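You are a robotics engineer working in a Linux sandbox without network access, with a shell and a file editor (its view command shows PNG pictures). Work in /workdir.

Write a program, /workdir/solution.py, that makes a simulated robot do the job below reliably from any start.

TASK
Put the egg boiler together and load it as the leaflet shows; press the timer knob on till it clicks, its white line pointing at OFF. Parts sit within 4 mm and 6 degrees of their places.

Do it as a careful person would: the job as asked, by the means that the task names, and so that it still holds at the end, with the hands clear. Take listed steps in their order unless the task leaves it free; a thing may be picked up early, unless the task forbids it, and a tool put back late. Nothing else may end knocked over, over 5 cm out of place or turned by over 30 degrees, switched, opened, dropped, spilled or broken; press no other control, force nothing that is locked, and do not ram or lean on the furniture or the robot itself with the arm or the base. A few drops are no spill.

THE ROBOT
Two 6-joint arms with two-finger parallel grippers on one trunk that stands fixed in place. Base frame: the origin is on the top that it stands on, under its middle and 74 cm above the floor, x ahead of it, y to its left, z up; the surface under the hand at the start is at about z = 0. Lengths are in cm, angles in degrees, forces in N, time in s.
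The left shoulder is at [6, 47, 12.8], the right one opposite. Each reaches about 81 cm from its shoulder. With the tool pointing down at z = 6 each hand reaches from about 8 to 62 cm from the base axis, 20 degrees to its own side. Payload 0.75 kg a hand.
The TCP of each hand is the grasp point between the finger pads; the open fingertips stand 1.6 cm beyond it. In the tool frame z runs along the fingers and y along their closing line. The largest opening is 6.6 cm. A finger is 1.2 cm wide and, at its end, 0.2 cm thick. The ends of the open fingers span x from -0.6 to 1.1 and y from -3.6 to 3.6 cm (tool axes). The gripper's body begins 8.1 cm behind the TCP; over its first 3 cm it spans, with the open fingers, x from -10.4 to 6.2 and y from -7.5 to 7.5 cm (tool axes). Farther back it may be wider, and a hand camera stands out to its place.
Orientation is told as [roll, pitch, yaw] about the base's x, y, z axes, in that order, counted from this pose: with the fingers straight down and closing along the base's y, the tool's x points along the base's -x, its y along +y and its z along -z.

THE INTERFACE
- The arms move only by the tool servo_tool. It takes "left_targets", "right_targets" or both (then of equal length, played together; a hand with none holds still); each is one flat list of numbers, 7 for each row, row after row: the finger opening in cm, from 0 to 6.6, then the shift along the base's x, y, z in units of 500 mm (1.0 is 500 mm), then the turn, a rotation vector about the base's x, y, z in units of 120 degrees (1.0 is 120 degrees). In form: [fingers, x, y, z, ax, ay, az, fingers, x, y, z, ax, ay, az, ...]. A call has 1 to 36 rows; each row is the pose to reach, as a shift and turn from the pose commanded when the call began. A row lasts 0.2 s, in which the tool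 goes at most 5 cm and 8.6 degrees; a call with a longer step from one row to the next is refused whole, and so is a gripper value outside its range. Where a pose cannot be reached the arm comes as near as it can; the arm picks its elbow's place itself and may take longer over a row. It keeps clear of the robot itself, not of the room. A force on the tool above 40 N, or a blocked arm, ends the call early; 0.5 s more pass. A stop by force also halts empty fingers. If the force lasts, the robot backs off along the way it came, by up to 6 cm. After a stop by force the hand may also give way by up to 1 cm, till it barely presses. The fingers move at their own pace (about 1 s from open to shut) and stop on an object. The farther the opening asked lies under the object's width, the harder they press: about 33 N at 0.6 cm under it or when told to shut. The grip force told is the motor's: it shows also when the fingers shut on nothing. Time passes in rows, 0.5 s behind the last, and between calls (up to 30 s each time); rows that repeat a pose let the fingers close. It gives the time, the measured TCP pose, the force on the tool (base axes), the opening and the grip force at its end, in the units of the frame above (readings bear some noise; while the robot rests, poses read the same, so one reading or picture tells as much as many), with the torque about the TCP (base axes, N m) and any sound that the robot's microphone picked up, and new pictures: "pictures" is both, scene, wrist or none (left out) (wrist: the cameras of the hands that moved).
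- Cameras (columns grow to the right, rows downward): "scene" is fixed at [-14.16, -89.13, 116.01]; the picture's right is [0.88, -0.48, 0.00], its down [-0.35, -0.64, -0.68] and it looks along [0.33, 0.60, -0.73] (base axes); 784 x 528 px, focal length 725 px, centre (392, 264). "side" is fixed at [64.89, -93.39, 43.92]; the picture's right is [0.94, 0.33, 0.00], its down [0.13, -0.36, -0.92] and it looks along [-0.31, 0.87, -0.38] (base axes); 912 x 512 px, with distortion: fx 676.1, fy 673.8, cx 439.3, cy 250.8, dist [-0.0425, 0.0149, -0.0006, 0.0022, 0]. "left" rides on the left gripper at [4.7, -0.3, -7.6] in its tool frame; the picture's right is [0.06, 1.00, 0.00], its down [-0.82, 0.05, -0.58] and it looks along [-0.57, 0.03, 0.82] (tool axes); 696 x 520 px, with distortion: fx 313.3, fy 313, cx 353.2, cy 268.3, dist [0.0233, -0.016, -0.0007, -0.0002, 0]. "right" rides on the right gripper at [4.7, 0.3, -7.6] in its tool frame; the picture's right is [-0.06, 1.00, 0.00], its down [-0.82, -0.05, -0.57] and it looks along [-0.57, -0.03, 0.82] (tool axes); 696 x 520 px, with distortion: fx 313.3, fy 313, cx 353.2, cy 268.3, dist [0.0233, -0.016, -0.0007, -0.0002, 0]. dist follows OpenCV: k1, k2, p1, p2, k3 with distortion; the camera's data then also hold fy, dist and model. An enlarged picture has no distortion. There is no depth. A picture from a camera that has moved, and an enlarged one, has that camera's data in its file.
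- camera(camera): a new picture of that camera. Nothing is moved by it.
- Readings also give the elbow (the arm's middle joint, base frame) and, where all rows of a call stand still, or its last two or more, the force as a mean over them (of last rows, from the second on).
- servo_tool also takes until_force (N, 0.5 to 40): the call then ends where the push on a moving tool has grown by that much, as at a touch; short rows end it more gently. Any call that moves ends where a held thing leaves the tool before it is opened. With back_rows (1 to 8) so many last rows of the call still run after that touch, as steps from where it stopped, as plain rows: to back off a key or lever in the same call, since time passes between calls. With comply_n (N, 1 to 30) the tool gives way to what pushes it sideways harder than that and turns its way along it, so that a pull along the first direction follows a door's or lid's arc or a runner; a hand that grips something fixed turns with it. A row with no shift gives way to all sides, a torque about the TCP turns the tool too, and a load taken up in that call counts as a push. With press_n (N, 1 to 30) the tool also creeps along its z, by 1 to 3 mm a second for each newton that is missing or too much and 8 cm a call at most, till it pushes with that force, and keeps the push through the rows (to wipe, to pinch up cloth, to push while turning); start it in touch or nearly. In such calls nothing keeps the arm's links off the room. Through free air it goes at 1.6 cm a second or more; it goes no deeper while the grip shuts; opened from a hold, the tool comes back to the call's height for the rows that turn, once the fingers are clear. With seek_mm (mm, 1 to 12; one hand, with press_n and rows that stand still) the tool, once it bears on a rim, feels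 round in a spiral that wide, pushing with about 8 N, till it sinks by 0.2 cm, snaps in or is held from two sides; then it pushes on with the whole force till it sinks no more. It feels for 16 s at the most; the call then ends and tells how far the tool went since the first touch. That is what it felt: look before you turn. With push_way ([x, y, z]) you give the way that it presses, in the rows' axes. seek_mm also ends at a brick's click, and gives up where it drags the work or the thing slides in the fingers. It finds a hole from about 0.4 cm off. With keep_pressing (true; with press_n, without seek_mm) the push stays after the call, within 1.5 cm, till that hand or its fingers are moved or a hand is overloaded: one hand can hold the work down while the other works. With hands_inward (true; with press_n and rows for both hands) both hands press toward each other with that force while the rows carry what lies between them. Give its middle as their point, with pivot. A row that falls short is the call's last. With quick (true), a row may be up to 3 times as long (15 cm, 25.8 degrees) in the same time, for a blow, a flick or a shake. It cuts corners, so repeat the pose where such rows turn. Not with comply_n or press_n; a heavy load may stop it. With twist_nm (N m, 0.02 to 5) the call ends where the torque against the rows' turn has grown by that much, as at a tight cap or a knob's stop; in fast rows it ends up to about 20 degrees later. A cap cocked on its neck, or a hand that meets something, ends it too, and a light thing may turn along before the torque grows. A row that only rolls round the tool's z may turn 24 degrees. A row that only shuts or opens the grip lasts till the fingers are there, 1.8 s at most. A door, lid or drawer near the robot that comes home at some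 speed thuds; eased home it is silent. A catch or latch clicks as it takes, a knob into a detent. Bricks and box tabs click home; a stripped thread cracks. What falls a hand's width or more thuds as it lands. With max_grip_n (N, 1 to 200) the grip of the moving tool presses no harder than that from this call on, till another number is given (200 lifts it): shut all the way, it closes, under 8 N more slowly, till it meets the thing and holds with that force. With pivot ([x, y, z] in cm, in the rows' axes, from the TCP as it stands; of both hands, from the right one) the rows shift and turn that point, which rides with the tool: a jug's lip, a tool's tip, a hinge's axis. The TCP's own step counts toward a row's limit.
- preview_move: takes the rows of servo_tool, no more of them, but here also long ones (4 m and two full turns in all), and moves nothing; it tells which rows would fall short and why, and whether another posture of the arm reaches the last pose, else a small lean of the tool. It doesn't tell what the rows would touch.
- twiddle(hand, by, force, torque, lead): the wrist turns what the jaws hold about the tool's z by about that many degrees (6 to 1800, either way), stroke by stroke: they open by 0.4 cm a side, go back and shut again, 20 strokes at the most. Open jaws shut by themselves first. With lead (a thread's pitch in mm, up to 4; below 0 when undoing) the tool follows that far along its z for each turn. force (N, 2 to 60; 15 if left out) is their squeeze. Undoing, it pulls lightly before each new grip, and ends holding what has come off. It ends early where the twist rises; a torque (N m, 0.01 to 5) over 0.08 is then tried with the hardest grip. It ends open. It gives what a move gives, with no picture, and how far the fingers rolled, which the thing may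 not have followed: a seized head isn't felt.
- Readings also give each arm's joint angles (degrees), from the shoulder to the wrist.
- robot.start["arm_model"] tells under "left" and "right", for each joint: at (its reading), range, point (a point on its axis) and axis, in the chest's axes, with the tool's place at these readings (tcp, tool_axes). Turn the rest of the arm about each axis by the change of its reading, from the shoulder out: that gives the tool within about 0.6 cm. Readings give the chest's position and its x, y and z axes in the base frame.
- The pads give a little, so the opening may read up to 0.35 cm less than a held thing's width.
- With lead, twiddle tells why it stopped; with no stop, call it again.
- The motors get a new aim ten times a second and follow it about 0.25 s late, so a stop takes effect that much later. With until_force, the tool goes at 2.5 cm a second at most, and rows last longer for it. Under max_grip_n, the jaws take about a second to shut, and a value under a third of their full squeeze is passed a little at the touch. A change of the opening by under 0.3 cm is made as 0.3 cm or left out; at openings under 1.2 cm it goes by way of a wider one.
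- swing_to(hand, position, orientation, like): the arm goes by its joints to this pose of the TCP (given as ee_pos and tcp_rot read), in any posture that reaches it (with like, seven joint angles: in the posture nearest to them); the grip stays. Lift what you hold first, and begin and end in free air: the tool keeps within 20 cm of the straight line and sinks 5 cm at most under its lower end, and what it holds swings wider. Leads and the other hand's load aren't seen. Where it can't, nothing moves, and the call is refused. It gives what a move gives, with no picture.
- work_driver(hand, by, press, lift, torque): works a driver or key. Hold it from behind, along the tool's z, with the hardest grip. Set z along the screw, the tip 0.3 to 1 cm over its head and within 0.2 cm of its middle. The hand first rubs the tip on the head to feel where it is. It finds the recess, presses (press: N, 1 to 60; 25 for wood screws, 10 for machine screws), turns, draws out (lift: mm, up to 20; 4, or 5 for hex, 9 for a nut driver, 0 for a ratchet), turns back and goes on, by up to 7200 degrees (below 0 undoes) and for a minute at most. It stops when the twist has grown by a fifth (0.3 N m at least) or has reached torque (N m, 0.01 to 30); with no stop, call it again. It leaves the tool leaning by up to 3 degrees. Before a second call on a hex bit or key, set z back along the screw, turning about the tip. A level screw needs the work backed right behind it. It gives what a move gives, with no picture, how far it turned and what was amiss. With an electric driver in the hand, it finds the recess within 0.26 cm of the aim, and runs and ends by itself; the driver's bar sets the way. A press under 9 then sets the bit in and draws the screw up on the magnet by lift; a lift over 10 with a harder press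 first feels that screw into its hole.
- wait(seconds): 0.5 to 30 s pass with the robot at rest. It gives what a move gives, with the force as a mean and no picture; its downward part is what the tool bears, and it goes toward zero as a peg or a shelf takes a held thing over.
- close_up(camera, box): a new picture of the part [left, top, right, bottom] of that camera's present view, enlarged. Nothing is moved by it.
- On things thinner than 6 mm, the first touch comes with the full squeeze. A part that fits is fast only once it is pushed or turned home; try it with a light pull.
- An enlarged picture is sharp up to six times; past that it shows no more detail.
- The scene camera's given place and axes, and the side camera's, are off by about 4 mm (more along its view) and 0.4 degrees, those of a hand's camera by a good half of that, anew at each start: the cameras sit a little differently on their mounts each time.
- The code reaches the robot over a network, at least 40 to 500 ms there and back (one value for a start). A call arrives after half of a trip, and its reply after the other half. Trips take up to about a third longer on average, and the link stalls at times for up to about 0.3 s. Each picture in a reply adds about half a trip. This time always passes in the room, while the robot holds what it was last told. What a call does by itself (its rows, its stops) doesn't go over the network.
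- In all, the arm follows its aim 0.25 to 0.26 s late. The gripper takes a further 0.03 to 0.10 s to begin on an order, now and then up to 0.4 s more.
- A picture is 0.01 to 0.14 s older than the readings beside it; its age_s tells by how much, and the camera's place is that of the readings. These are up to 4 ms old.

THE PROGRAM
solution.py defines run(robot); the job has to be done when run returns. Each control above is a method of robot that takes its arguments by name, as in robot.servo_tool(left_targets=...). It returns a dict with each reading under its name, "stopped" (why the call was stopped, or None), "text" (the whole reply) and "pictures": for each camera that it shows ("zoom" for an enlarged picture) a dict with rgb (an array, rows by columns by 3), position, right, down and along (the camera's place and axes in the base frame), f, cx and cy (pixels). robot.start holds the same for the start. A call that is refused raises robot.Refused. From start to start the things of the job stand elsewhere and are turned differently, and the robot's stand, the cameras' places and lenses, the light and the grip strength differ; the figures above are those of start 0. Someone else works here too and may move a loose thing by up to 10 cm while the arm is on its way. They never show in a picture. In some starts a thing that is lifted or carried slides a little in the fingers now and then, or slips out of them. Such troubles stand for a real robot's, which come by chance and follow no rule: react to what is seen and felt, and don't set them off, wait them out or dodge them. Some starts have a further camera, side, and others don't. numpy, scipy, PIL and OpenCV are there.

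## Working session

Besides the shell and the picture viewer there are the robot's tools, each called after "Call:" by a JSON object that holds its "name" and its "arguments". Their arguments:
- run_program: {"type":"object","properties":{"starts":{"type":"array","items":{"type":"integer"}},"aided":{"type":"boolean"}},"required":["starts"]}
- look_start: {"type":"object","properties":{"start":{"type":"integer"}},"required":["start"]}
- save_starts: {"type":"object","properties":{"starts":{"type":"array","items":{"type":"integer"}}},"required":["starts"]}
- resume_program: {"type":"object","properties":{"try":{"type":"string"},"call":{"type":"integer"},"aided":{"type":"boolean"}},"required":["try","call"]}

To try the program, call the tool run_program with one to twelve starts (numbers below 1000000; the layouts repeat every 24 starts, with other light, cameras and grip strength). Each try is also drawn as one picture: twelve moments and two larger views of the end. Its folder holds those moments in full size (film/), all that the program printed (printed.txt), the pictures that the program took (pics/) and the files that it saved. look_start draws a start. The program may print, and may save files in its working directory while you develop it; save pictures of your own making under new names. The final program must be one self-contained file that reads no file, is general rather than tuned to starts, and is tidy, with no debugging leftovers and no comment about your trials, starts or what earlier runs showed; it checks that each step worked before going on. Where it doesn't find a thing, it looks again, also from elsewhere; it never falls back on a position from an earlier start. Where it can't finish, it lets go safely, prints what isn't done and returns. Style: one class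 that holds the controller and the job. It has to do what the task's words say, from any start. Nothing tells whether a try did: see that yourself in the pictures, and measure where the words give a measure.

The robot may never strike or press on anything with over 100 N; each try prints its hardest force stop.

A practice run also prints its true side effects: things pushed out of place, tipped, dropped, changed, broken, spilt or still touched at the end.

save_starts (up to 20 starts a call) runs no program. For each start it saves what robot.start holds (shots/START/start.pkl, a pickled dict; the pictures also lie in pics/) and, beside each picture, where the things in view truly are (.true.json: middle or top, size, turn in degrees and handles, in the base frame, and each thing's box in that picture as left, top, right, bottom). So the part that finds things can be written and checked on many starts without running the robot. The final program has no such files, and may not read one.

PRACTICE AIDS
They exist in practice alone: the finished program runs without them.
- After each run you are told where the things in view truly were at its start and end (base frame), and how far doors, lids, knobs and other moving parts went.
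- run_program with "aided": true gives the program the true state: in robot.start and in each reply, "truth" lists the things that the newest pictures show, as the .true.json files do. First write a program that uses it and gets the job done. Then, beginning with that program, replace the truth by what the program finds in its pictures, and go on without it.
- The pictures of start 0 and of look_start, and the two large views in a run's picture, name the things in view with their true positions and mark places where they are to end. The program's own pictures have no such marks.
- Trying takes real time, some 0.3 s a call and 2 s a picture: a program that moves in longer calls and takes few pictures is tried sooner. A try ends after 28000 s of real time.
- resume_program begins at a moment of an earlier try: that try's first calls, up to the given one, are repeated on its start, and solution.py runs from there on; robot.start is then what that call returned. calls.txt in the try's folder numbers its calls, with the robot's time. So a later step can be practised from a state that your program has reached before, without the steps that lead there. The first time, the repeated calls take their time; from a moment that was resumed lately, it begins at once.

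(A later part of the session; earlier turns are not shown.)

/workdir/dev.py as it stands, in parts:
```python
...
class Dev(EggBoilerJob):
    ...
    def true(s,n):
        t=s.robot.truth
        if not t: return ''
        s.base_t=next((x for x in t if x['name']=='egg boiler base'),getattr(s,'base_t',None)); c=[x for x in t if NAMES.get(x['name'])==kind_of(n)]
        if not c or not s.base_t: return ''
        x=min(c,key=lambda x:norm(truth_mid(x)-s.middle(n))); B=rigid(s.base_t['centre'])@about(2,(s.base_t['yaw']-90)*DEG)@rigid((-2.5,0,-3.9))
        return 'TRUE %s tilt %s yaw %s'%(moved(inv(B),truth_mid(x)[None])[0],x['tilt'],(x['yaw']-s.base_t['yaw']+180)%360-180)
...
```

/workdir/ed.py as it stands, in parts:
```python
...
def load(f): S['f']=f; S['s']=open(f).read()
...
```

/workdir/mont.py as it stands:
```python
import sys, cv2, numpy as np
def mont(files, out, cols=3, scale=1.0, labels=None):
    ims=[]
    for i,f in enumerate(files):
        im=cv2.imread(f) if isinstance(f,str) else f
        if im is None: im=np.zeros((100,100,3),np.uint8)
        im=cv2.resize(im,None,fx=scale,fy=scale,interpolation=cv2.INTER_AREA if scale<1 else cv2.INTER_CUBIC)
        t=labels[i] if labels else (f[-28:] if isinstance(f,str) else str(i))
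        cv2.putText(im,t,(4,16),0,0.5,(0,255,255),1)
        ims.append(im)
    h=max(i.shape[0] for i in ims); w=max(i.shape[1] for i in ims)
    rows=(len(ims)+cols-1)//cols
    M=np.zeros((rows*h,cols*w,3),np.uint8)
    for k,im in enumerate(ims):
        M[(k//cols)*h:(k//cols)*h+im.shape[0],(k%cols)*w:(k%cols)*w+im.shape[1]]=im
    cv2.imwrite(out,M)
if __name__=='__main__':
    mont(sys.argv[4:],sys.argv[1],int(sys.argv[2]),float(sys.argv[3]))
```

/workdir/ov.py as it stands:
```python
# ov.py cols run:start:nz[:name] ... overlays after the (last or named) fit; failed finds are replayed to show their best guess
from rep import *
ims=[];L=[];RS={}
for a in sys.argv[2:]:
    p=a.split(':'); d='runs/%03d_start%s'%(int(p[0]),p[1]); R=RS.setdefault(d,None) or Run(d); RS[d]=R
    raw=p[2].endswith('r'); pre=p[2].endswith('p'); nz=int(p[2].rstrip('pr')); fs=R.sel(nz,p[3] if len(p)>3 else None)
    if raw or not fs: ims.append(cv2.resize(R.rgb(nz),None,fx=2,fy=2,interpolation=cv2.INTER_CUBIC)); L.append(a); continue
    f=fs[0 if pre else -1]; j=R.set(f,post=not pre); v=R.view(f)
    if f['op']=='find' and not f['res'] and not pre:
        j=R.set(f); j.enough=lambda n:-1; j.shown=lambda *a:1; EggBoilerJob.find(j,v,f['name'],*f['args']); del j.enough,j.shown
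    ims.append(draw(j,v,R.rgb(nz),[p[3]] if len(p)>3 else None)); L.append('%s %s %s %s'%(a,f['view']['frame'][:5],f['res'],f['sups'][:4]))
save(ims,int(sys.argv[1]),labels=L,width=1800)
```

```bash
cd /workdir; cat > solution.py <<'EOF'
import pickle, numpy as np
def run(robot):
    calls=pickle.load(open('/workdir/runs/018_start10/rec.pkl','rb'))['calls']
    d=np.array([0.18,-0.47,-0.86])*.8/50
    r=robot.servo_tool(left_targets=[6.5,*d,0,0,0]*3); print(r['left_ee_pos'])
    for k in (252,253,255):
        n,kw,r=calls[k-1]; kw=dict(kw)
        r=getattr(robot,n)(**kw); print(k,r['left_ee_pos'],r['left_gripper_width'],r['left_finger_force'],r.get('heard'),r['stopped'])
    robot.camera(camera='left')
EOF
```

```text
(no output)
```

Call:
{"name": "resume_program", "arguments": {"try": "018_start10", "call": 251, "aided": true}}

```text
start 10: the program ran to its end; ended at 499 s after 5 calls; force stops 0; side effects: eb egg1 is still touched; picture: runs/020_start10/film.png
truly, at the start (base frame, cm): egg boiler base middle [38.9, -1.9, 3.9], turned -91.0 degrees; water dish middle [26.5, -38.5, 1.6], turned -90.0 degrees; red egg rack middle [29.1, 19.6, 3.4], turned -91.0 degrees; white egg middle [18.8, 44.6, 2.0], turned -110.0 degrees; white egg middle [34.2, 48.4, 2.2], turned -154.0 degrees; white egg middle [25.1, 33.7, 4.3], turned -91.0 degrees; white egg middle [31.9, 33.6, 4.3], turned -91.0 degrees; steam ring middle [50.9, 43.7, 3.9], turned 77.0 degrees; white cup rack middle [28.4, -20.3, 3.1], turned -90.0 degrees; poaching cup middle [43.3, 20.9, 2.2], turned -91.0 degrees; poaching cup middle [49.8, 15.3, 2.2], turned -91.0 degrees; boiler lid middle [53.6, -34.9, 5.0], turned 100.0 degrees; timer knob middle [39.9, -15.5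, 1.7], turned -107.0 degrees; red napkin middle [30.8, -57.2, 2.1], its own corners [[31.3, -55.2, 0.1], [40.4, -59.6, 0.2], [37.1, -49.0, 0.1], [20.7, -53.4, 0.1]], 33% lying open; green drying board middle [36.6, -28.5, 0.4], turned -90.0 degrees; green drying board middle [37.4, 28.0, 1.2], turned -91.0 degrees
truly, at the end (base frame, cm): egg boiler base middle [38.7, -2.1, 3.9], turned -89.0 degrees; water dish middle [41.3, -2.1, 4.8], turned -99.0 degrees; red egg rack middle [41.2, -2.0, 9.6], turned -91.0 degrees; white egg middle [44.3, -5.1, 9.2], turned 133.0 degrees; white egg middle [38.0, -5.5, 11.0], turned 174.0 degrees; white egg middle [25.1, 33.7, 4.3], turned -91.0 degrees; white egg middle [31.9, 33.6, 4.3], turned -91.0 degrees; steam ring middle [50.9, 43.7, 3.9], turned 77.0 degrees; white cup rack middle [28.4, -20.3, 3.1], turned -90.0 degrees; poaching cup middle [43.3, 20.9, 2.2], turned -91.0 degrees; poaching cup middle [49.8, 15.3, 2.2], turned -91.0 degrees; boiler lid middle [53.6, -34.9, 5.0], turned 100.0 degrees; timer knob middle [30.5, -2.2, 3.9], turned -92.0 degrees; green drying board middle [36.6, -28.5, 0.4], turned -90.0 degrees; egg boiler leaflet middle [66.1, -1.9, 13.3], turned -89.0 degrees; green drying board middle [37.4, 28.0, 1.2], turned -91.0 degrees
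[34.01, 48.67, 2.01]
252 [33.99, 48.52, 1.99] 4.06 8.6 None None
253 [33.85, 48.44, 4.88] 4.06 9.0 None None
255 [37.4, -6.13, 11.67] 4.06 8.5 None None
```

```bash
cd /workdir; for s in 0 5 17; do echo "== $s"; awk '/INSTALL knob/,/INSTALL dish/' runs/018_start$s/printed.txt | grep -E "in hand|Trying|FOLLOW|DONE|ROUTE|glide \(0," | cut -c1-230 | head -26; done
```

```text
== 0
[45 z30] ROUTE knob right z [ 0.03  0.11 -0.99] y [-0.96  0.27  0.01]  [ 40.84 -12.32   1.77]
[56 z33]   in hand: shift [-0.1   0.03 -0.1 ] turn [ 1.26 -1.03 -0.16] | knob in base [-1.35 12.26  3.5 ] turn [ 1.07  0.99 52.98]
[59 z35]   in hand: shift [-0.11  0.04 -0.07] turn [ 1.86 -1.15 -0.23] | knob in base [10.78 -0.1   5.9 ] turn [ 2.61  1.36 -0.21] TRUE [11.  -0.   7.1] tilt 1 yaw 0.0
[62 z37]   in hand: shift [-0.11  0.04 -0.08] turn [ 1.34 -1.28 -0.37] | knob in base [11.25 -0.02  4.3 ] turn [ 0.6  -0.34  0.22] TRUE [11.4  0.1  5.5] tilt 1 yaw 0.0
[64 z37] glide (0, 1, 0.6) [0.71] left [-0.05  0.07 -0.47] [-0.38  0.26 -0.12] F [-0.7, 2.7, 10.2]
[67 z39]   in hand: shift [-0.1   0.04 -0.09] turn [ 1.04 -1.09 -0.44] | knob in base [10.84  0.03  3.57] turn [-0.61 -0.    0.17] TRUE [11.   0.2  4.8] tilt 1 yaw 0.0
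[70 z41]   in hand: shift [-0.11  0.03 -0.09] turn [ 0.97 -0.74 -0.46] | knob in base [10.92  0.23  4.54] turn [ 0.65 -0.64 -0.3 ] TRUE [11.1  0.4  5.8] tilt 1 yaw 0.0
[76 z41] glide (0, 1, 0.6) [0.72] left [ 0.07 -0.08 -0.47] [-0.42 -0.03 -0.24] F [-2.3, -0.9, 9.3]
[79 z43]   in hand: shift [-0.11  0.03 -0.1 ] turn [ 0.71 -0.81 -0.41] | knob in base [11.05 -0.12  3.6 ] turn [-0.67 -0.09  0.19] TRUE [11.2  0.1  4.8] tilt 1 yaw 1.0
[82 z45]   in hand: shift [-0.1   0.04 -0.1 ] turn [ 1.08 -0.84 -0.57] | knob in base [10.82  0.09  4.77] turn [ 0.52 -0.05  0.46] TRUE [10.9  0.3  6. ] tilt 0 yaw 1.0
[85 z45] glide (0, 1, 0.6) [0.76] left [ 0.05  0.06 -0.47] [0.03 0.   0.35] F [-0.7, -0.6, 10.9]
[88 z47]   in hand: shift [-0.09  0.04 -0.11] turn [ 0.98 -1.   -0.72] | knob in base [10.95  0.05  3.6 ] turn [-0.12  0.05 -0.24] TRUE [11.1  0.2  4.8] tilt 1 yaw 0.0
[91 z49]   in hand: shift [-0.1   0.04 -0.11] turn [ 1.02 -1.04 -0.7 ] | knob in base [10.89  0.07  4.69] turn [ 0.49 -0.27 -0.22] TRUE [11.   0.2  5.9] tilt 1 yaw 0.0
[94 z49] glide (0, 1, 0.6) [0.73] left [ 0.08  0.11 -0.47] [-0.33  0.18 -0.06] F [-1.0, -3.8, 8.9]
[97 z51]   in hand: shift [-0.09  0.04 -0.12] turn [ 0.86 -1.13 -0.61] | knob in base [10.97  0.09  3.61] turn [-0.51  0.19 -0.05] TRUE [11.1  0.3  4.8] tilt 1 yaw 0.0
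Trying again: the knob does not go in.
[109 z55] ROUTE knob right z [ 0.02  0.12 -0.99] y [ 0.95 -0.3  -0.02]  [ 41.11 -12.27   0.79]
[121 z58]   in hand: shift [-0.08  0.   -0.07] turn [-0.29  0.43 -1.24] | knob in base [-1.05 12.73  3.07] turn [-1.63  1.87 54.26]
[126 z60]   in hand: shift [-0.11 -0.01 -0.03] turn [-0.78  0.79 -1.39] | knob in base [10.89  0.23  5.91] turn [2.75 1.52 0.07] TRUE [10.7 -0.   7.3] tilt 3 yaw -1.0
[129 z62]   in hand: shift [-0.12 -0.01 -0.02] turn [-1.19  0.86 -1.57] | knob in base [11.26 -0.08  4.66] turn [1.33 0.12 0.35] TRUE [11.  -0.2  6.1] tilt 4 yaw 0.0
[133 z62] glide (0, 1, 0.6) [0.77] left [0.06 0.11 0.01] [-0.11 -0.06 -0.01] F [2.1, 3.1, 3.3]
[136 z64]   in hand: shift [-0.13 -0.01 -0.01] turn [-1.76  0.98 -1.67] | knob in base [11.04  0.12  2.7 ] turn [0.27 0.23 0.17] TRUE [10.7 -0.   4. ] tilt 4 yaw 0.0
[139 z64] FOLLOW True ['heard: snap']
[141 z66]   in hand: shift [-0.18 -0.03 -0.04] turn [-2.26  2.05 -2.17] | knob in base [11.06  0.14  2.6 ] turn [0.35 1.81 0.64] TRUE [10.8 -0.   3.9] tilt 1 yaw 0.0
[151 z68] DONE knob in base [10.93  0.01  3.07] turn [-1.95 -0.92  0.53] misfit 0.37 TRUE [10.8 -0.   3.9] tilt 0 yaw 0.0
== 5
[44 z29] ROUTE knob right z [-0.  0. -1.] y [-0.98  0.21  0.  ]  [ 37.95 -17.21   1.44]
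[56 z32]   in hand: shift [ 0.01 -0.03  0.01] turn [-0.11 -0.73  0.04] | knob in base [ 0.29 17.    3.59] turn [-0.64  1.13 79.55]
[59 z34]   in hand: shift [ 0.04 -0.01 -0.13] turn [ 0.04  3.12 -0.07] | knob in base [10.71 -0.04  5.33] turn [ 3.26 -3.14  0.58] TRUE [10.73 -0.27  6.4 ] tilt 4 yaw 1.0
[61 z36]   in hand: shift [ 0.04 -0.01 -0.13] turn [-0.09  3.29 -0.01] | knob in base [10.71 -0.05  5.32] turn [ 3.16 -3.3   0.52] TRUE [10.73 -0.27  6.4 ] tilt 4 yaw 1.0
[66 z36] glide (0, 1, 0.6) [0.79] left [-0.15  0.06 -0.44] [-0.39  0.16  1.01] F [-1.3, -2.5, 5.6]
[69 z38]   in hand: shift [ 0.08 -0.01 -0.16] turn [0.08 2.34 0.08] | knob in base [10.8  -0.01  3.15] turn [-0.19  0.75 -1.35] TRUE [10.81 -0.06  4.2 ] tilt 3 yaw -1.0
Trying again: 33 is not a number from 1 to 30.
[86 z43] ROUTE knob right z [-0.01 -0.02 -1.  ] y [ 1.   -0.07 -0.01]  [ 38.14 -16.85   0.99]
[100 z46]   in hand: shift [-0.03 -0.1  -0.1 ] turn [-1.77  1.23  0.59] | knob in base [ 0.71 17.13  3.43] turn [-3.03  2.3  78.33]
[104 z48]   in hand: shift [ 0.12 -0.08 -0.19] turn [-2.05 -1.78  0.07] | knob in base [10.47  0.04  5.96] turn [ 3.12 -2.08  0.93] TRUE [16.69  0.85  7.  ] tilt 4 yaw -1.0
Trying again: the boiler is not where it was.
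[126 z58] ROUTE knob right z [ 0.06  0.15 -0.99] y [-0.82  0.57  0.03]  [ 38.12 -16.96   0.68]
[138 z61]   in hand: shift [-0.13 -0.02 -0.01] turn [ 0.28 -0.26 -0.01] | knob in base [ 7.31 18.26  3.4 ] turn [-1.06 -0.12 76.51]
[141 z63]   in hand: shift [-0.02 -0.01 -0.21] turn [0.57 1.24 0.62] | knob in base [10.71  0.03  6.01] turn [ 1.93 -0.62 -0.3 ] TRUE [10.71 -0.26  7.  ] tilt 3 yaw -1.0
[144 z65]   in hand: shift [ 0.02  0.01 -0.28] turn [1.14 2.01 0.66] | knob in base [11.08  0.08  3.8 ] turn [ 2.09 -1.63 -0.17] TRUE [11.   -0.15  4.8 ] tilt 3 yaw 0.0
[150 z65] glide (0, 1, 0.6) [0.63] left [-0.03  0.03 -0.58] [-0.02  0.03 -0.02] F [2.7, 7.1, 8.5]
[153 z67]   in hand: shift [ 0.03  0.01 -0.3 ] turn [1.39 2.33 0.99] | knob in base [10.81 -0.01  3.68] turn [ 0.13 -0.26 -0.4 ] TRUE [10.81 -0.26  4.7 ] tilt 2 yaw 0.0
[156 z69]   in hand: shift [ 0.03 -0.   -0.3 ] turn [1.02 2.01 0.89] | knob in base [10.82  0.11  4.71] turn [0.16 0.21 0.17] TRUE [10.8  -0.06  5.7 ] tilt 2 yaw 0.0
[159 z69] glide (0, 1, 0.6) [0.74] left [-0.01 -0.12 -0.66] [-0.41  0.08 -0.64] F [4.1, 7.9, 11.2]
[162 z71]   in hand: shift [ 0.05  0.01 -0.33] turn [1.38 2.23 1.15] | knob in base [10.89 -0.12  3.81] turn [-0.17 -0.32  0.29] TRUE [10.81 -0.36  4.8 ] tilt 2 yaw 0.0
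[165 z73]   in hand: shift [ 0.04 -0.   -0.31] turn [0.96 2.08 1.25] | knob in base [10.86 -0.    4.79] turn [-0.22 -0.04  0.16] TRUE [10.8  -0.16  5.8 ] tilt 2 yaw 0.0
[171 z73] glide (0, 1, 0.6) [0.66] left [-0.05  0.05 -0.23] [0.01 0.14 0.07] F [0.7, 1.5, 4.1]
[174 z75]   in hand: shift [ 0.03 -0.   -0.3 ] turn [1.57 2.39 1.41] | knob in base [10.8   0.09  3.05] turn [ 0.33 -0.28 -0.43] TRUE [10.8  -0.16  4.  ] tilt 2 yaw 0.0
[177 z75] FOLLOW True ['heard: snap']
[179 z77]   in hand: shift [ 0.01 -0.   -0.33] turn [1.57 2.99 0.83] | knob in base [10.82  0.13  2.92] turn [-0.4  -0.37  0.18] TRUE [10.8  -0.06  3.9 ] tilt 0 yaw -1.0
[189 z79] DONE knob in base [10.93  0.04  3.  ] turn [-1.22 -1.02 -0.71] misfit 0.29 TRUE [10.71 -0.01  3.9 ] tilt 0 yaw -1.0
== 17
[47 z32] ROUTE knob right z [ 0.42 -0.37 -0.83] y [-0.66 -0.75  0.  ]  [ 50.71 -19.88   1.84]
[58 z35]   in hand: shift [ 0.03 -0.05  0.03] turn [0.05 0.37 1.79] | knob in base [ 20.32 -17.26   3.13] turn [   1.56    1.16 -165.61]
[62 z37]   in hand: shift [-0.01 -0.03 -0.04] turn [-1.62  2.4   0.25] | knob in base [11.27 -0.15  6.11] turn [ 0.76  2.04 -0.39] TRUE [11.1  -0.25  7.  ] tilt 3 yaw -1.0
[65 z39]   in hand: shift [-0.01 -0.03 -0.02] turn [-0.98  2.17  0.71] | knob in base [11.13 -0.39  4.14] turn [-1.55  1.56 -0.28] TRUE [10.92 -0.48  5.1 ] tilt 4 yaw -1.0
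[69 z39] glide (0, 1, 0.6) [0.72] left [-0.19 -0.2  -0.5 ] [-0.97 -0.21  0.12] F [9.4, 7.5, 8.9]
[72 z41]   in hand: shift [-0.01 -0.03 -0.05] turn [-1.63  2.12  0.58] | knob in base [11.03 -0.    3.62] turn [ 1.38 -0.02 -1.74] TRUE [10.75  0.11  4.6 ] tilt 1 yaw -1.0
[75 z43]   in hand: shift [-0.   -0.02 -0.07] turn [-1.43  1.74  0.65] | knob in base [11.08 -0.27  4.55] turn [-1.02 -0.29 -0.65] TRUE [10.88 -0.18  5.5 ] tilt 3 yaw 0.0
[81 z43] glide (0, 1, 0.6) [0.74] left [0.02 0.16 0.07] [-0.46 -0.07  0.49] F [8.1, 7.5, 2.9]
[84 z45]   in hand: shift [-0.02 -0.02 -0.05] turn [-1.6   3.31  0.49] | knob in base [10.99 -0.    3.05] turn [ 2.59  0.94 -0.15] TRUE [10.76  0.01  4.  ] tilt 1 yaw 0.0
Trying again: 33 is not a number from 1 to 30.
[102 z50] ROUTE knob right z [ 0.41 -0.32 -0.86] y [ 0.56  0.83 -0.04]  [ 50.81 -19.     1.2 ]
[115 z53]   in hand: shift [-0.08 -0.03 -0.04] turn [-0.35 -0.26 -0.22] | knob in base [ 20.57 -16.53   3.73] turn [   0.38    2.75 -165.08]
[117 z53] FOLLOW True ['right hand out of reach, approached as far as the arm can: row 6 (row 6: the arm is stretched; short by 2.3 cm and 0.0 degrees)']
[119 z55]   in hand: shift [ 0.02  0.08 -0.22] turn [3.01 0.87 0.82] | knob in base [10.55 -1.2   8.7 ] turn [-1.36  0.17 -2.04] TRUE [10.43 -1.11  9.5 ] tilt 2 yaw 0.0
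[122 z57]   in hand: shift [ 0.07 -0.04 -0.14] turn [ 1.71 -1.44 -0.88] | knob in base [10.19 -0.67  4.94] turn [0.99 2.21 1.58] TRUE [10.19 -0.84  5.7 ] tilt 3 yaw 2.0
[128 z57] glide (0, 1, 0.6) [1.7] left [ 0.01  0.01 -0.16] [-0.57 -0.   -0.16] F [-13.7, -13.7, 4.9]
[131 z59]   in hand: shift [-0.02  0.04 -0.08] turn [ 1.54 -0.25 -0.65] | knob in base [10.79  0.11  3.18] turn [-0.07 -0.63  0.42] TRUE [10.8 -0.   4. ] tilt 1 yaw 2.0
[134 z59] FOLLOW True ['heard: snap']
[136 z61]   in hand: shift [-0.08  0.05 -0.06] turn [ 2.08  0.78 -1.27] | knob in base [10.79  0.09  3.05] turn [ 0.81 -1.7   0.72] TRUE [10.8 -0.   3.9] tilt 0 yaw 2.0
[142 z61] FOLLOW False []
Trying again: the right arm was stopped: None.
[150 z65] DONE knob in base [10.95 -0.22  2.99] turn [-1.91  0.32  2.77] misfit 0.56 TRUE [10.82 -0.1   3.9 ] tilt 0 yaw 2.0
```

```bash
cd /workdir; export OMP_NUM_THREADS=1; grep -E "z3[89]\]" runs/018_start0/printed.txt | cut -c1-200; python3 ov.py 2 18:0:38 18:0:39 18:5:66 18:5:67
```

```text
[66 z38] track left 38 base True [0.74] err [ 0.2   0.08 -0.01] tilt 0.0/0 yaw 0.0
[67 z39] track right39 base True [0.65] err [ 0.21  0.09 -0.01] tilt 0.0/0 yaw 0.1
[67 z39] track right39 knob True [0.89] err [ 0.36  0.24 -0.33] tilt 0.6/1 yaw 0.2
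[67 z39]   in hand: shift [-0.1   0.04 -0.09] turn [ 1.04 -1.09 -0.44] | knob in base [10.84  0.03  3.57] turn [-0.61 -0.    0.17] TRUE [11.   0.2  4.8] tilt 1 yaw 0.0
[68 z39] glide (0.3, 1, 0.6) [1.07] left [0.06 0.21 0.82] [ 0.62 -0.31  0.32] F [0.2, -1.6, -5.7]
```

View /workdir/view/a.png

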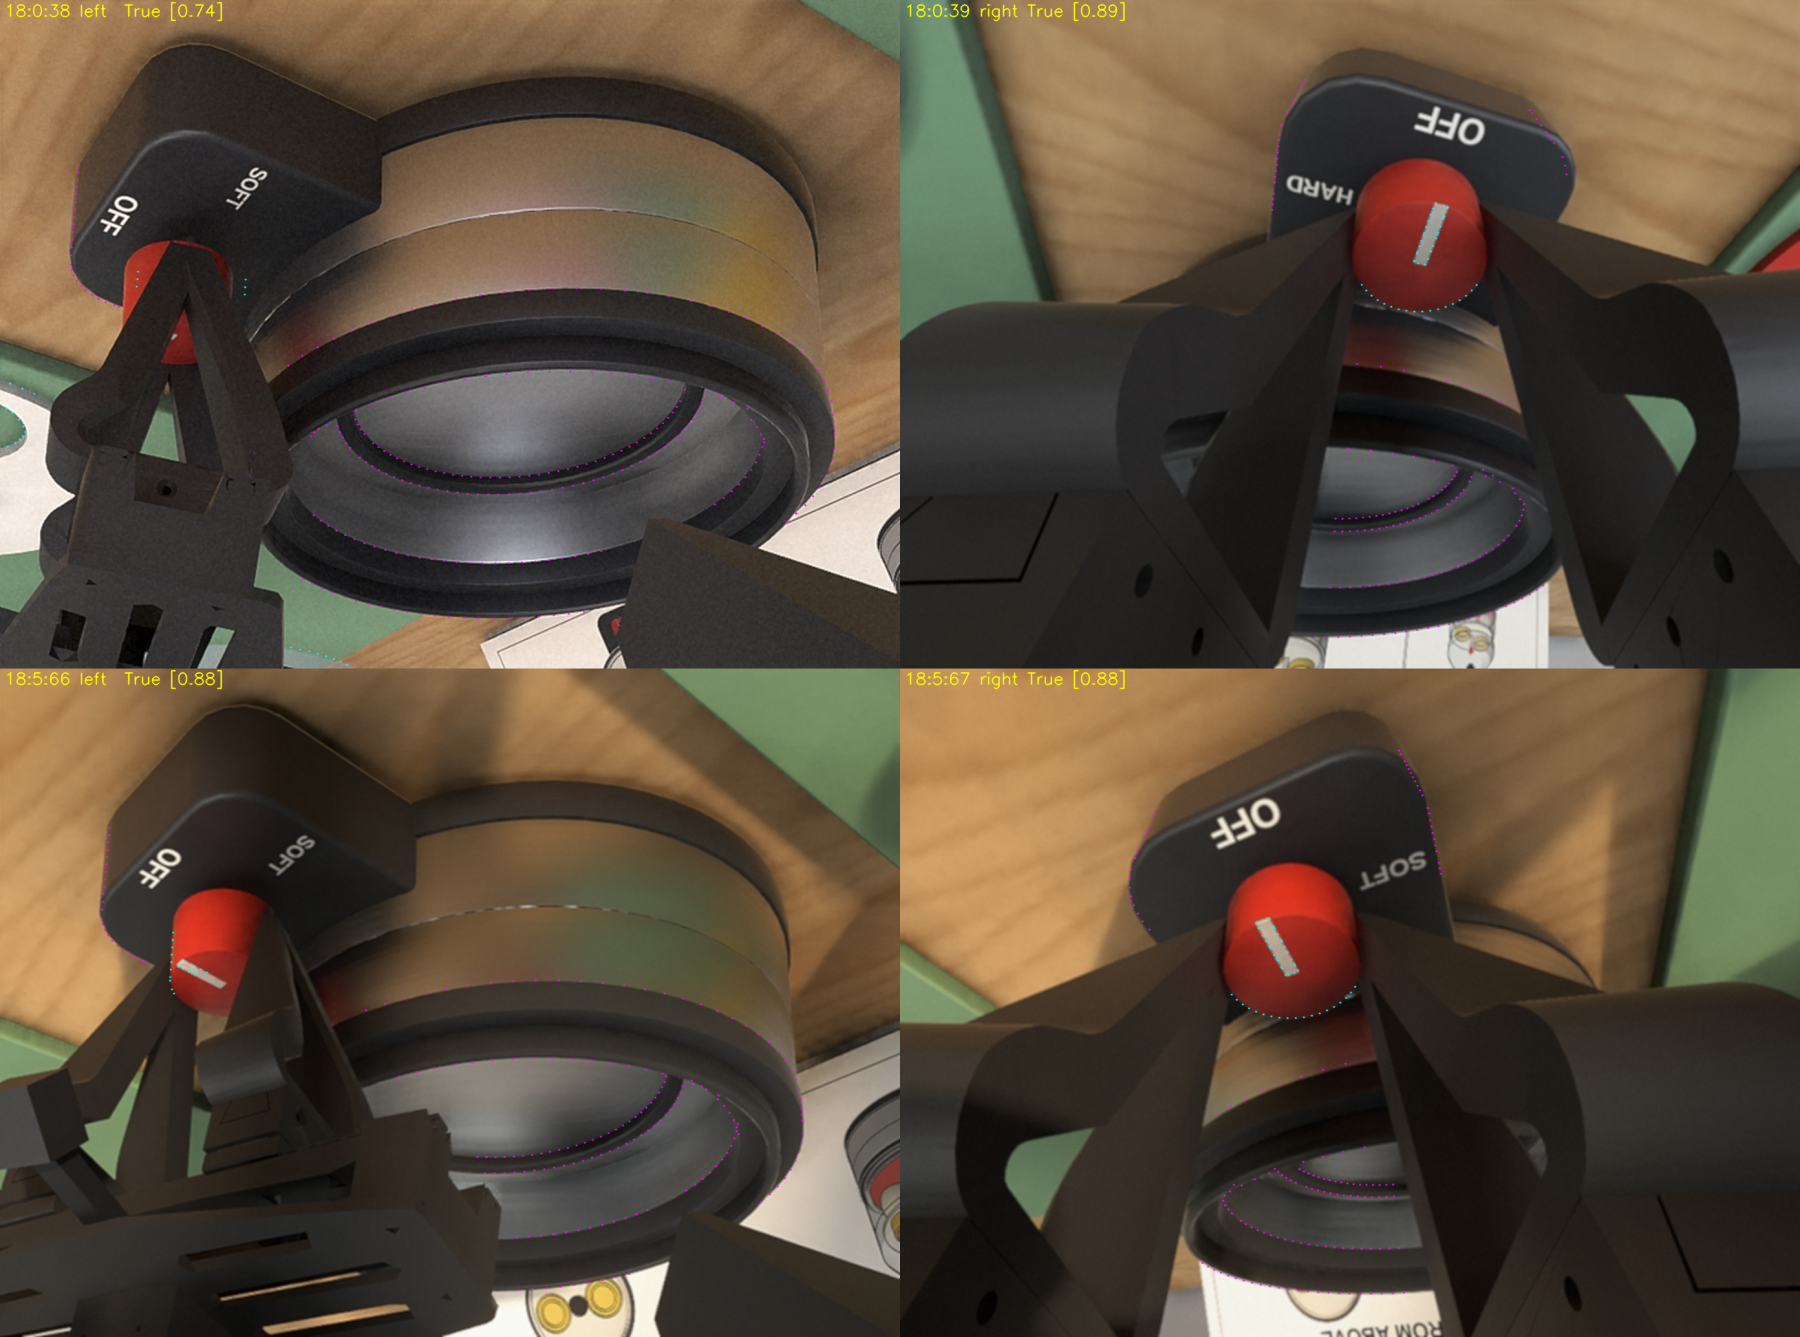

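```bash
cd /workdir; cat > solution.py <<'EOF'
import pickle, numpy as np
def show(r,h='right'):
    t={x['name']:x for x in r.get('truth',[])}
    print(r['clock'],r[h+'_ee_pos'],r[h+'_tcp_rot'],r[h+'_force'],r[h+'_gripper_width'],r.get('heard'),r['stopped'],[l for l in r['text'].split('\n') if l and not l.startswith(('left_','right_','chest','clock','truth','left j','right j'))])
    print('    ',[(n,t[n]['centre'],t[n]['yaw'],t[n]['tilt']) for n in ('timer knob','egg boiler base') if n in t])
def run(robot):
    z=[0,0,0,0,0,0,0]
    show(robot.servo_tool(right_targets=z*2,pictures='scene'))
    show(robot.servo_tool(right_targets=z*5,press_n=12,push_way=[0,0,-1],seek_mm=5,pictures='scene'))
    show(robot.servo_tool(right_targets=z*2,pictures='scene'))
    show(robot.servo_tool(right_targets=z*10,press_n=30,push_way=[0,0,-1],pictures='scene'))
    show(robot.servo_tool(right_targets=z*2,pictures='scene'))
EOF
```

```text
(no output)
```

Call:
{"name": "resume_program", "arguments": {"try": "018_start0", "call": 63, "aided": true}}

```text
start 0: the program ran to its end; ended at 118 s after 5 calls; force stops 0; side effects: eb base is still touched; eb knob is still touched; picture: runs/021_start0/film.png
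truly, at the start (base frame, cm): egg boiler base middle [37.0, 0.0, 3.9], turned -90.0 degrees; water dish middle [26.2, -39.7, 1.6], turned 11.0 degrees; red egg rack middle [29.3, 19.5, 3.4], turned -90.0 degrees; white egg middle [19.3, 47.0, 2.1], turned -174.0 degrees; white egg middle [31.9, 40.4, 4.3], turned -90.0 degrees; white egg middle [17.3, 30.6, 2.2], turned 89.0 degrees; white egg middle [31.9, 33.6, 4.3], turned -90.0 degrees; steam ring middle [50.9, 42.9, 4.0], turned -137.0 degrees; white cup rack middle [27.4, -19.5, 3.1], turned -90.0 degrees; poaching cup middle [43.5, 21.0, 2.2], turned -90.0 degrees; poaching cup middle [45.2, 13.2, 2.2], turned 102.0 degrees; boiler lid middle [50.6, -36.0, 5.0], turned 55.0 degrees; timer knob middle [40.7, -12.2, 1.7], turned -37.0 degrees; green drying board middle [37.5, 28.0, 1.2], turned -90.0 degrees; green drying board middle [35.7, -27.7, 0.4], turned -90.0 degrees; egg boiler leaflet middle [66.6, -1.6, 13.3], turned -90.0 degrees
truly, at the end (base frame, cm): egg boiler base middle [36.6, -0.3, 3.9], turned -85.0 degrees; water dish middle [26.2, -39.7, 1.6], turned 11.0 degrees; red egg rack middle [29.3, 19.5, 3.4], turned -90.0 degrees; white egg middle [19.3, 47.0, 2.1], turned -174.0 degrees; white egg middle [31.9, 40.4, 4.3], turned -90.0 degrees; white egg middle [17.3, 30.6, 2.2], turned 89.0 degrees; white egg middle [31.9, 33.6, 4.3], turned -90.0 degrees; steam ring middle [50.9, 42.9, 4.0], turned -137.0 degrees; white cup rack middle [27.4, -19.5, 3.1], turned -90.0 degrees; poaching cup middle [43.5, 21.0, 2.2], turned -90.0 degrees; poaching cup middle [45.2, 13.2, 2.2], turned 102.0 degrees; boiler lid middle [50.6, -36.0, 5.0], turned 55.0 degrees; timer knob middle [28.3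, -1.0, 3.9], turned -87.0 degrees; green drying board middle [35.7, -27.7, 0.4], turned -90.0 degrees; green drying board middle [37.5, 28.0, 1.2], turned -90.0 degrees; egg boiler leaflet middle [66.6, -1.6, 13.3], turned -90.0 degrees
95.6 [28.95, -0.08, 6.37] [-0.5, -7.2, 17.7] [6.1, 14.9, -0.4] 2.65 None None []
     [('timer knob', [28.5, -0.2, 5.6], -90.0, 1), ('egg boiler base', [37.0, 0.0, 3.9], -90.0, 0)]
113.2 [28.65, -0.99, 4.86] [2.8, -10.5, 18.1] [7.7, 18.8, 10.9] 2.65 None None ['the right tool went since the first touch: [-0.45, -1.13, 0.0]']
     [('timer knob', [28.3, -1.1, 4.0], -88.0, 5), ('egg boiler base', [36.6, -0.3, 3.9], -85.0, 0)]
114.2 [28.65, -0.99, 4.86] [2.8, -10.5, 18.1] [7.9, 18.0, 10.9] 2.65 None None []
     [('timer knob', [28.3, -1.1, 4.0], -88.0, 5), ('egg boiler base', [36.6, -0.3, 3.9], -85.0, 0)]
116.8 [28.64, -0.97, 4.77] [3.5, -11.3, 18.1] [0.2, 2.8, 33.0] 2.67 snap None ['heard: snap']
     [('timer knob', [28.3, -1.0, 3.9], -87.0, 2), ('egg boiler base', [36.6, -0.3, 3.9], -85.0, 0)]
117.9 [28.64, -0.97, 4.77] [3.5, -11.3, 18.1] [-0.9, 2.9, 33.3] 2.67 None None []
     [('timer knob', [28.3, -1.0, 3.9], -87.0, 2), ('egg boiler base', [36.6, -0.3, 3.9], -85.0, 0)]
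```

```bash
cd /workdir; cat ov.py; cat replay.py; cat resid.py | head -40; python3 -c "
import json
for t in json.load(open('shots/0/pics/000_scene.true.json'))['things'] if isinstance(json.load(open('shots/0/pics/000_scene.true.json')),dict) else json.load(open('shots/0/pics/000_scene.true.json')):
    if 'knob' in t['name'] or 'base' in t['name']: print(t)
" 2>&1 | tail -3; ls shots/0 shots/0/pics | head -30
```

```text
# ov.py cols run:start:nz[:name] ... overlays after the (last or named) fit; failed finds are replayed to show their best guess
from rep import *
ims=[];L=[];RS={}
for a in sys.argv[2:]:
    p=a.split(':'); d='runs/%03d_start%s'%(int(p[0]),p[1]); R=RS.setdefault(d,None) or Run(d); RS[d]=R
    raw=p[2].endswith('r'); pre=p[2].endswith('p'); nz=int(p[2].rstrip('pr')); fs=R.sel(nz,p[3] if len(p)>3 else None)
    if raw or not fs: ims.append(cv2.resize(R.rgb(nz),None,fx=2,fy=2,interpolation=cv2.INTER_CUBIC)); L.append(a); continue
    f=fs[0 if pre else -1]; j=R.set(f,post=not pre); v=R.view(f)
    if f['op']=='find' and not f['res'] and not pre:
        j=R.set(f); j.enough=lambda n:-1; j.shown=lambda *a:1; EggBoilerJob.find(j,v,f['name'],*f['args']); del j.enough,j.shown
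    ims.append(draw(j,v,R.rgb(nz),[p[3]] if len(p)>3 else None)); L.append('%s %s %s %s'%(a,f['view']['frame'][:5],f['res'],f['sups'][:4]))
save(ims,int(sys.argv[1]),labels=L,width=1800)
# replay.py op kind run[:start].. : redo recorded track/find ops with the present code; old -> new support and error
from rep import *
import re,io,contextlib
op,kind=sys.argv[1:3]; V='-v' in sys.argv; rows=[]
for r in [a for a in sys.argv[3:] if a!='-v']:
  p=r.split(':')
  for d in sorted(glob.glob('runs/%03d_start%s'%(int(p[0]),p[1] if len(p)>1 else '*'))):
    R=Run(d); out=[]
    for f in R.fits:
        n=f['name']
        if kind_of(n)!=kind or f['op']!=op or len(f['pre']['snap'])<5: continue
        if len(p)>2 and not int(p[2])<=f['view']['nz']<=int(p[3]): continue
        j=R.set(f); j.sups=[]; v=R.view(f); a=f.get('args',())
        if a: a=([np.r_[s,0][:3] for s in a[0]],)
        res=getattr(EggBoilerJob,op)(j,v,n,*a)
        old=[x for x in f['sups'] if x is not None] or [0]; new=[x for x in j.sups if x is not None] or [0]
        pick=max if op=='find' else (lambda s:s[-1] )
        out.append('%s%d%s>%s%d%s'%('' if f['res'] else '!',100*pick(old),'c' if a else '','' if res else '!',100*pick(new),'' if res else '@%d'%v['nz']))
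        if V: print(v['nz'],v['frame'][:5],out[-1],j.sups,j.err(n),j.rel(n) if n in j.local and j.parent[n] and 'base' in j.local else '')
    print(d[5:],' '.join(out),flush=True)
# resid.py kind runs.. : refit every successful zoomed/near fit of this kind and print the mean signed residual (cm, + = real edge lies outside) per model circle
from rep import *
import glob,collections
kind=sys.argv[1]; acc=collections.defaultdict(list); sups=[]; ims=[]
for r in sys.argv[2:]:
  for d in sorted(glob.glob('runs/%03d_*'%int(r))):
    R=Run(d)
    for f in R.fits:
        if kind_of(f['name'])!=kind: continue
        j=R.set(f,post=True); n=f['name']
        if len(f['pre']['snap'])<5: continue
        if f['op']=='find' and not f['res']:
            if not f['args']: continue
            j=R.set(f); j.enough=lambda n:-1; EggBoilerJob.find(j,R.view(f),n,*f['args']); del j.enough
        if n not in j.local: continue
        v=R.view(f); T=j.pose(n); scale=v['f']/norm(T[:3,3]-j.pose(v['frame'])[:3,3])
        if scale<15: continue
        for _ in range(2): j.put(n,j.pose(n),j.parent[n],(1.5*DEG*(kind!='base')+1e-3,)*2+(.02,),(.3,.3,.3*(kind!='base')+.01)); s=j.fit(v,n)
        if not s: continue
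        sups.append(round(float(s),2)); T=j.pose(n)
        e=j.outline(v,n,T,4); px,out,_=j.trace(v,T,e); tg,st=j.edges(v,px,out,e,max(4,.15*scale)); m=((tg-px)*out).sum(1)/scale
        ims.append(draw(j,v,R.rgb(v['nz']),[n]))
        for p,mm,ss,key,nn in zip(e[0],m,st,e[2,:,0],e[1]):
            acc[(('key',int(norm(p[:2])>4.2)) if key else round(float(norm(p[:2])),1),round(float(p[2]),1) if abs(nn[2])>.02 else 'side')].append((mm,ss))
print(sups)
for k,v in sorted(acc.items(),key=str):
    v=np.array(v); g=v[v[:,1]>.4,0]
    if len(v)>30: print(k,len(v),'strong %.2f'%(len(g)/len(v)),'quartiles',np.percentile(g,[25,50,75]).round(3).tolist() if len(g) else '')
save(ims[:6],3,width=1800)
{'name': 'egg boiler base', 'centre': [37.0, 0.0, 3.9], 'size': [16.7, 21.7, 7.8], 'yaw': -90.0, 'tilt': 0, 'foot_top_z': [0.0, 7.8], 'box': [352, 226, 455, 302]}
{'name': 'timer knob', 'centre': [40.7, -12.2, 1.7], 'size': [2.8, 2.8, 1.8], 'yaw': -37.0, 'tilt': 0, 'foot_top_z': [0.8, 2.6], 'box': [442, 299, 456, 315]}
shots/0:
pics
start.pkl

shots/0/pics:
000_left.json
000_left.png
000_left.true.json
000_right.json
000_right.png
000_right.true.json
000_scene.json
000_scene.png
000_scene.true.json
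000_side.json
000_side.png
000_side.true.json
```

```bash
cd /workdir; grep -hE "knob (True|False)" runs/018_start0/printed.txt | head -40 | cut -c1-150
```

```text
[33 z23] find right23 knob True [0.71, None, None, None] err [ 0.25 -0.34 -0.29] tilt 0.0/0 yaw 128.5
[34 z24] find right24 knob True [0.89, 0.89] err [ 0.55 -0.38 -0.93] tilt 0.1/0 yaw 0.7
[36 z25] track right25 knob True [0.85] err [ 0.27 -0.49 -0.85] tilt 0.1/0 yaw 0.4
[44 z30] track right30 knob True [0.85] err [ 0.13 -0.17 -0.22] tilt 0.4/0 yaw 1.4
[48 z31] track right31 knob True [0.9] err [ 0.18  0.   -0.2 ] tilt 0.6/0 yaw -0.4
[50 z32] track right32 knob True [0.9] err [ 0.2   0.02 -0.18] tilt 0.8/0 yaw -0.3
[56 z33] track right33 knob True [0.92] err [ 0.17  0.12 -0.21] tilt 1.4/0 yaw -0.1
[59 z35] track right35 knob True [0.91] err [ 0.39  0.22 -0.31] tilt 2.9/1 yaw -0.1
[62 z37] track right37 knob True [0.91] err [ 0.36  0.19 -0.31] tilt 0.7/1 yaw 0.3
[67 z39] track right39 knob True [0.89] err [ 0.36  0.24 -0.33] tilt 0.6/1 yaw 0.2
[70 z41] track right41 knob True [0.91] err [ 0.39  0.26 -0.37] tilt 0.9/1 yaw -0.2
[79 z43] track right43 knob True [0.92] err [ 0.36  0.3  -0.3 ] tilt 0.7/1 yaw -0.7
[82 z45] track right45 knob True [0.92] err [ 0.29  0.29 -0.33] tilt 0.5/0 yaw -0.4
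[88 z47] track right47 knob True [0.92] err [ 0.36  0.23 -0.31] tilt 0.1/1 yaw -0.1
[91 z49] track right49 knob True [0.92] err [ 0.33  0.21 -0.32] tilt 0.5/1 yaw -0.1
[97 z51] track right51 knob True [0.92] err [ 0.35  0.29 -0.3 ] tilt 0.6/1 yaw 0.1
[105 z52] find right52 knob True [0.93, None, None, None, None, 0.0, 0.21, None] err [ 0.32  0.12 -0.29] tilt 2.2/0 yaw 127.1
[106 z53] find right53 knob True [0.92, 0.92] err [ 0.47  0.26 -1.14] tilt 0.9/0 yaw -0.6
[112 z56] track right56 knob True [0.86] err [ 0.3   0.22 -0.5 ] tilt 2.2/0 yaw -0.3
[116 z57] track right57 knob True [0.85] err [ 0.29  0.22 -0.42] tilt 2.2/0 yaw -0.3
[121 z58] track right58 knob True [0.84] err [ 0.19  0.1  -0.44] tilt 2.4/1 yaw 0.3
[126 z60] track right60 knob True [0.81] err [ 0.03  0.   -0.5 ] tilt 3.1/3 yaw 1.1
[129 z62] track right62 knob True [0.8] err [-0.02  0.08 -0.55] tilt 1.3/4 yaw 0.3
[136 z64] track right64 knob True [0.78] err [-0.1   0.06 -0.42] tilt 0.4/4 yaw 0.0
[141 z66] track right66 knob True [0.76] err [-0.04  0.05 -0.42] tilt 1.9/1 yaw 0.5
[150 z67] track left 67 knob True [0.85] err [0.18 0.07 0.01] tilt 2.4/0 yaw 0.3
[151 z68] track right68 knob True [0.8] err [0.15 0.15 0.05] tilt 2.1/0 yaw 0.4
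```

```bash
cd /workdir; export OMP_NUM_THREADS=1; cat rep.py; python3 ov.py 3 18:0:32 18:0:33 18:17:35 18:0:34r 18:5:62r 18:0:68
```

```text
"""offline replay / overlay helpers"""
import sys, glob, pickle, json, os
sys.path.insert(0,'/workdir')
from core import *
import dev, core
from PIL import Image
from mont import mont
class Fake:
    class Refused(Exception): pass
    def __init__(s,start): s.start=start; s.calls=[]; s.nz=0; s.truth=start.get('truth')
def rundir(r):
    return r if os.path.isdir(str(r)) else glob.glob('/workdir/runs/%03d_*'%int(r))[0]
class Run:
    def __init__(s,r,cls=None):
        s.dir=rundir(r); s.d=pickle.load(open(s.dir+'/rec.pkl','rb')); s.fits=s.d['fits']; s.calls=s.d['calls']
        s.zooms=sorted(glob.glob(s.dir+'/pics/*zoom.png'),key=lambda p:int(os.path.basename(p).split('_')[0]))
        s.job=(cls or dev.Dev)(Fake(s.d['start'])); s.job.keep=False
    def rgb(s,nz): return np.array(Image.open(s.zooms[nz]).convert('RGB'))
    def view(s,f):
        v=dict(f['view']); v['image']=cv2.GaussianBlur(s.rgb(v['nz']).astype(np.float32),(0,0),1); return v
    def set(s,f,post=False,keep=False):
        j=s.job; p=f['pre'] if 'pre' in f else f
        if not keep: j.restore(p['snap'])
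        j.joints=dict(p['joints']); j.reading=p['reading']; j.robot.truth=f.get('truth'); j.robot.nz=f['view']['nz']+1 if 'view' in f else 0
        for k,v in p.get('more',{}).items(): setattr(j,k,v)
        if post: j.parent,j.local,j.offset=(dict(x) for x in f['post'])
        return j
    def sel(s,nz=None,name=None,op=None):
        return [f for f in s.fits if (nz is None or f['view']['nz']==nz) and (name is None or f['name']==name) and (op is None or f['op']==op)]
def draw(job,view,rgb,names=None,k=2,edges=None,grip=False):
    im=cv2.resize(rgb,None,fx=k,fy=k,interpolation=cv2.INTER_CUBIC)
    def dots(px,c):
        for p in px: cv2.circle(im,tuple(((p+.5)*k*16-8).astype(int)),14,c,-1,cv2.LINE_AA,4)
    for n in (job.known() if names is None else names):
        if n not in job.local: continue
        e=job.outline(view,n,job.pose(n))
        if e.shape[1]: dots(job.project(view,moved(job.pose(n),e[0]))[0],(0,255,255) if n!='base' else (255,0,255))
    for pts in edges or []: dots(job.project(view,pts)[0],(255,255,0))
    if grip:
        h=view['frame'].split()[0]
        for b in gripper_blocks(job.reading[h+'_gripper_width'])[:4]:
            px=job.project(view,moved(job.pose(h),b))[0]; H=px[ConvexHull(px).vertices]
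            cv2.polylines(im,[((H+.5)*k).astype(np.int32)],True,(255,128,0),1)
    return im
def save(ims,cols=2,out='/workdir/view/a.png',labels=None,width=1600):
    h=max(i.shape[0] for i in ims); w=max(i.shape[1] for i in ims); rows=-(-len(ims)//cols)
    M=np.zeros((rows*h,cols*w,3),np.uint8)
    for i,im in enumerate(ims):
        M[i//cols*h:i//cols*h+im.shape[0],i%cols*w:i%cols*w+im.shape[1]]=im
    s=min(1,width/M.shape[1]); M=cv2.resize(M,None,fx=s,fy=s,interpolation=cv2.INTER_AREA)
    for i,l in enumerate(labels or []): cv2.putText(M,str(l),(int(i%cols*w*s)+4,int(i//cols*h*s)+16),0,.55,(255,255,0),1,cv2.LINE_AA)
    Image.fromarray(M).save(out)
if __name__=='__main__':
    # rep.py RUN cols nz nz ... : overlays of the state after the last fit on each zoom
    R=Run(sys.argv[1]); ims=[]; L=[]
    for nz in sys.argv[3:]:
        pre=nz.endswith('p'); nz=int(nz.rstrip('p')); fs=R.sel(nz)
        if not fs: ims.append(cv2.resize(R.rgb(nz),None,fx=2,fy=2)); L.append('z%d'%nz); continue
        f=fs[0 if pre else -1]; j=R.set(f,post=not pre); ims.append(draw(j,R.view(f),R.rgb(nz))); L.append('z%d %s %s'%(nz,f['view']['frame'][:5],[(g['name'],g['res']) for g in fs][:4]))
    save(ims,int(sys.argv[2]),labels=L)
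if os.path.exists('/workdir/view/a.png'): os.remove('/workdir/view/a.png')
def diag(d,nz,name,S=600):
    """refit with the present code; red = no edge, yellow = offset to the found edge"""
    R=Run(d); f=R.sel(nz,name)[0]; j=R.set(f); v=R.view(f); j.enough=lambda n:-1; j.shown=lambda *a:1; j.sups=[]
    getattr(EggBoilerJob,f['op'])(j,v,name,*f.get('args',())); T=j.pose(name); print(nz,name,j.sups,j.err(name))
    e=j.outline(v,name,T); px,out,_=j.trace(v,T,e); tg,st=j.edges(v,px,out,e,6); im=cv2.resize(R.rgb(nz),None,fx=3,fy=3,interpolation=cv2.INTER_CUBIC)
    r=int((px.max(0)-px.min(0)).max()*1.7); w=max(2,r//150)
    for p,t,s in zip(px,tg,st):
        cv2.circle(im,tuple(((p+.5)*3).astype(int)),w,(255,0,0) if s<.4 else (0,255,255),-1)
        if s>=.4: cv2.line(im,tuple(((p+.5)*3).astype(int)),tuple(((t+.5)*3).astype(int)),(255,255,0),w)
    c=((px.max(0)+px.min(0))*1.5).astype(int); im=im[max(c[1]-r,0):c[1]+r,max(c[0]-r,0):c[0]+r]; k=S/max(im.shape[:2])
    return cv2.resize(im,None,fx=k,fy=k,interpolation=cv2.INTER_AREA if k<1 else cv2.INTER_CUBIC)
```

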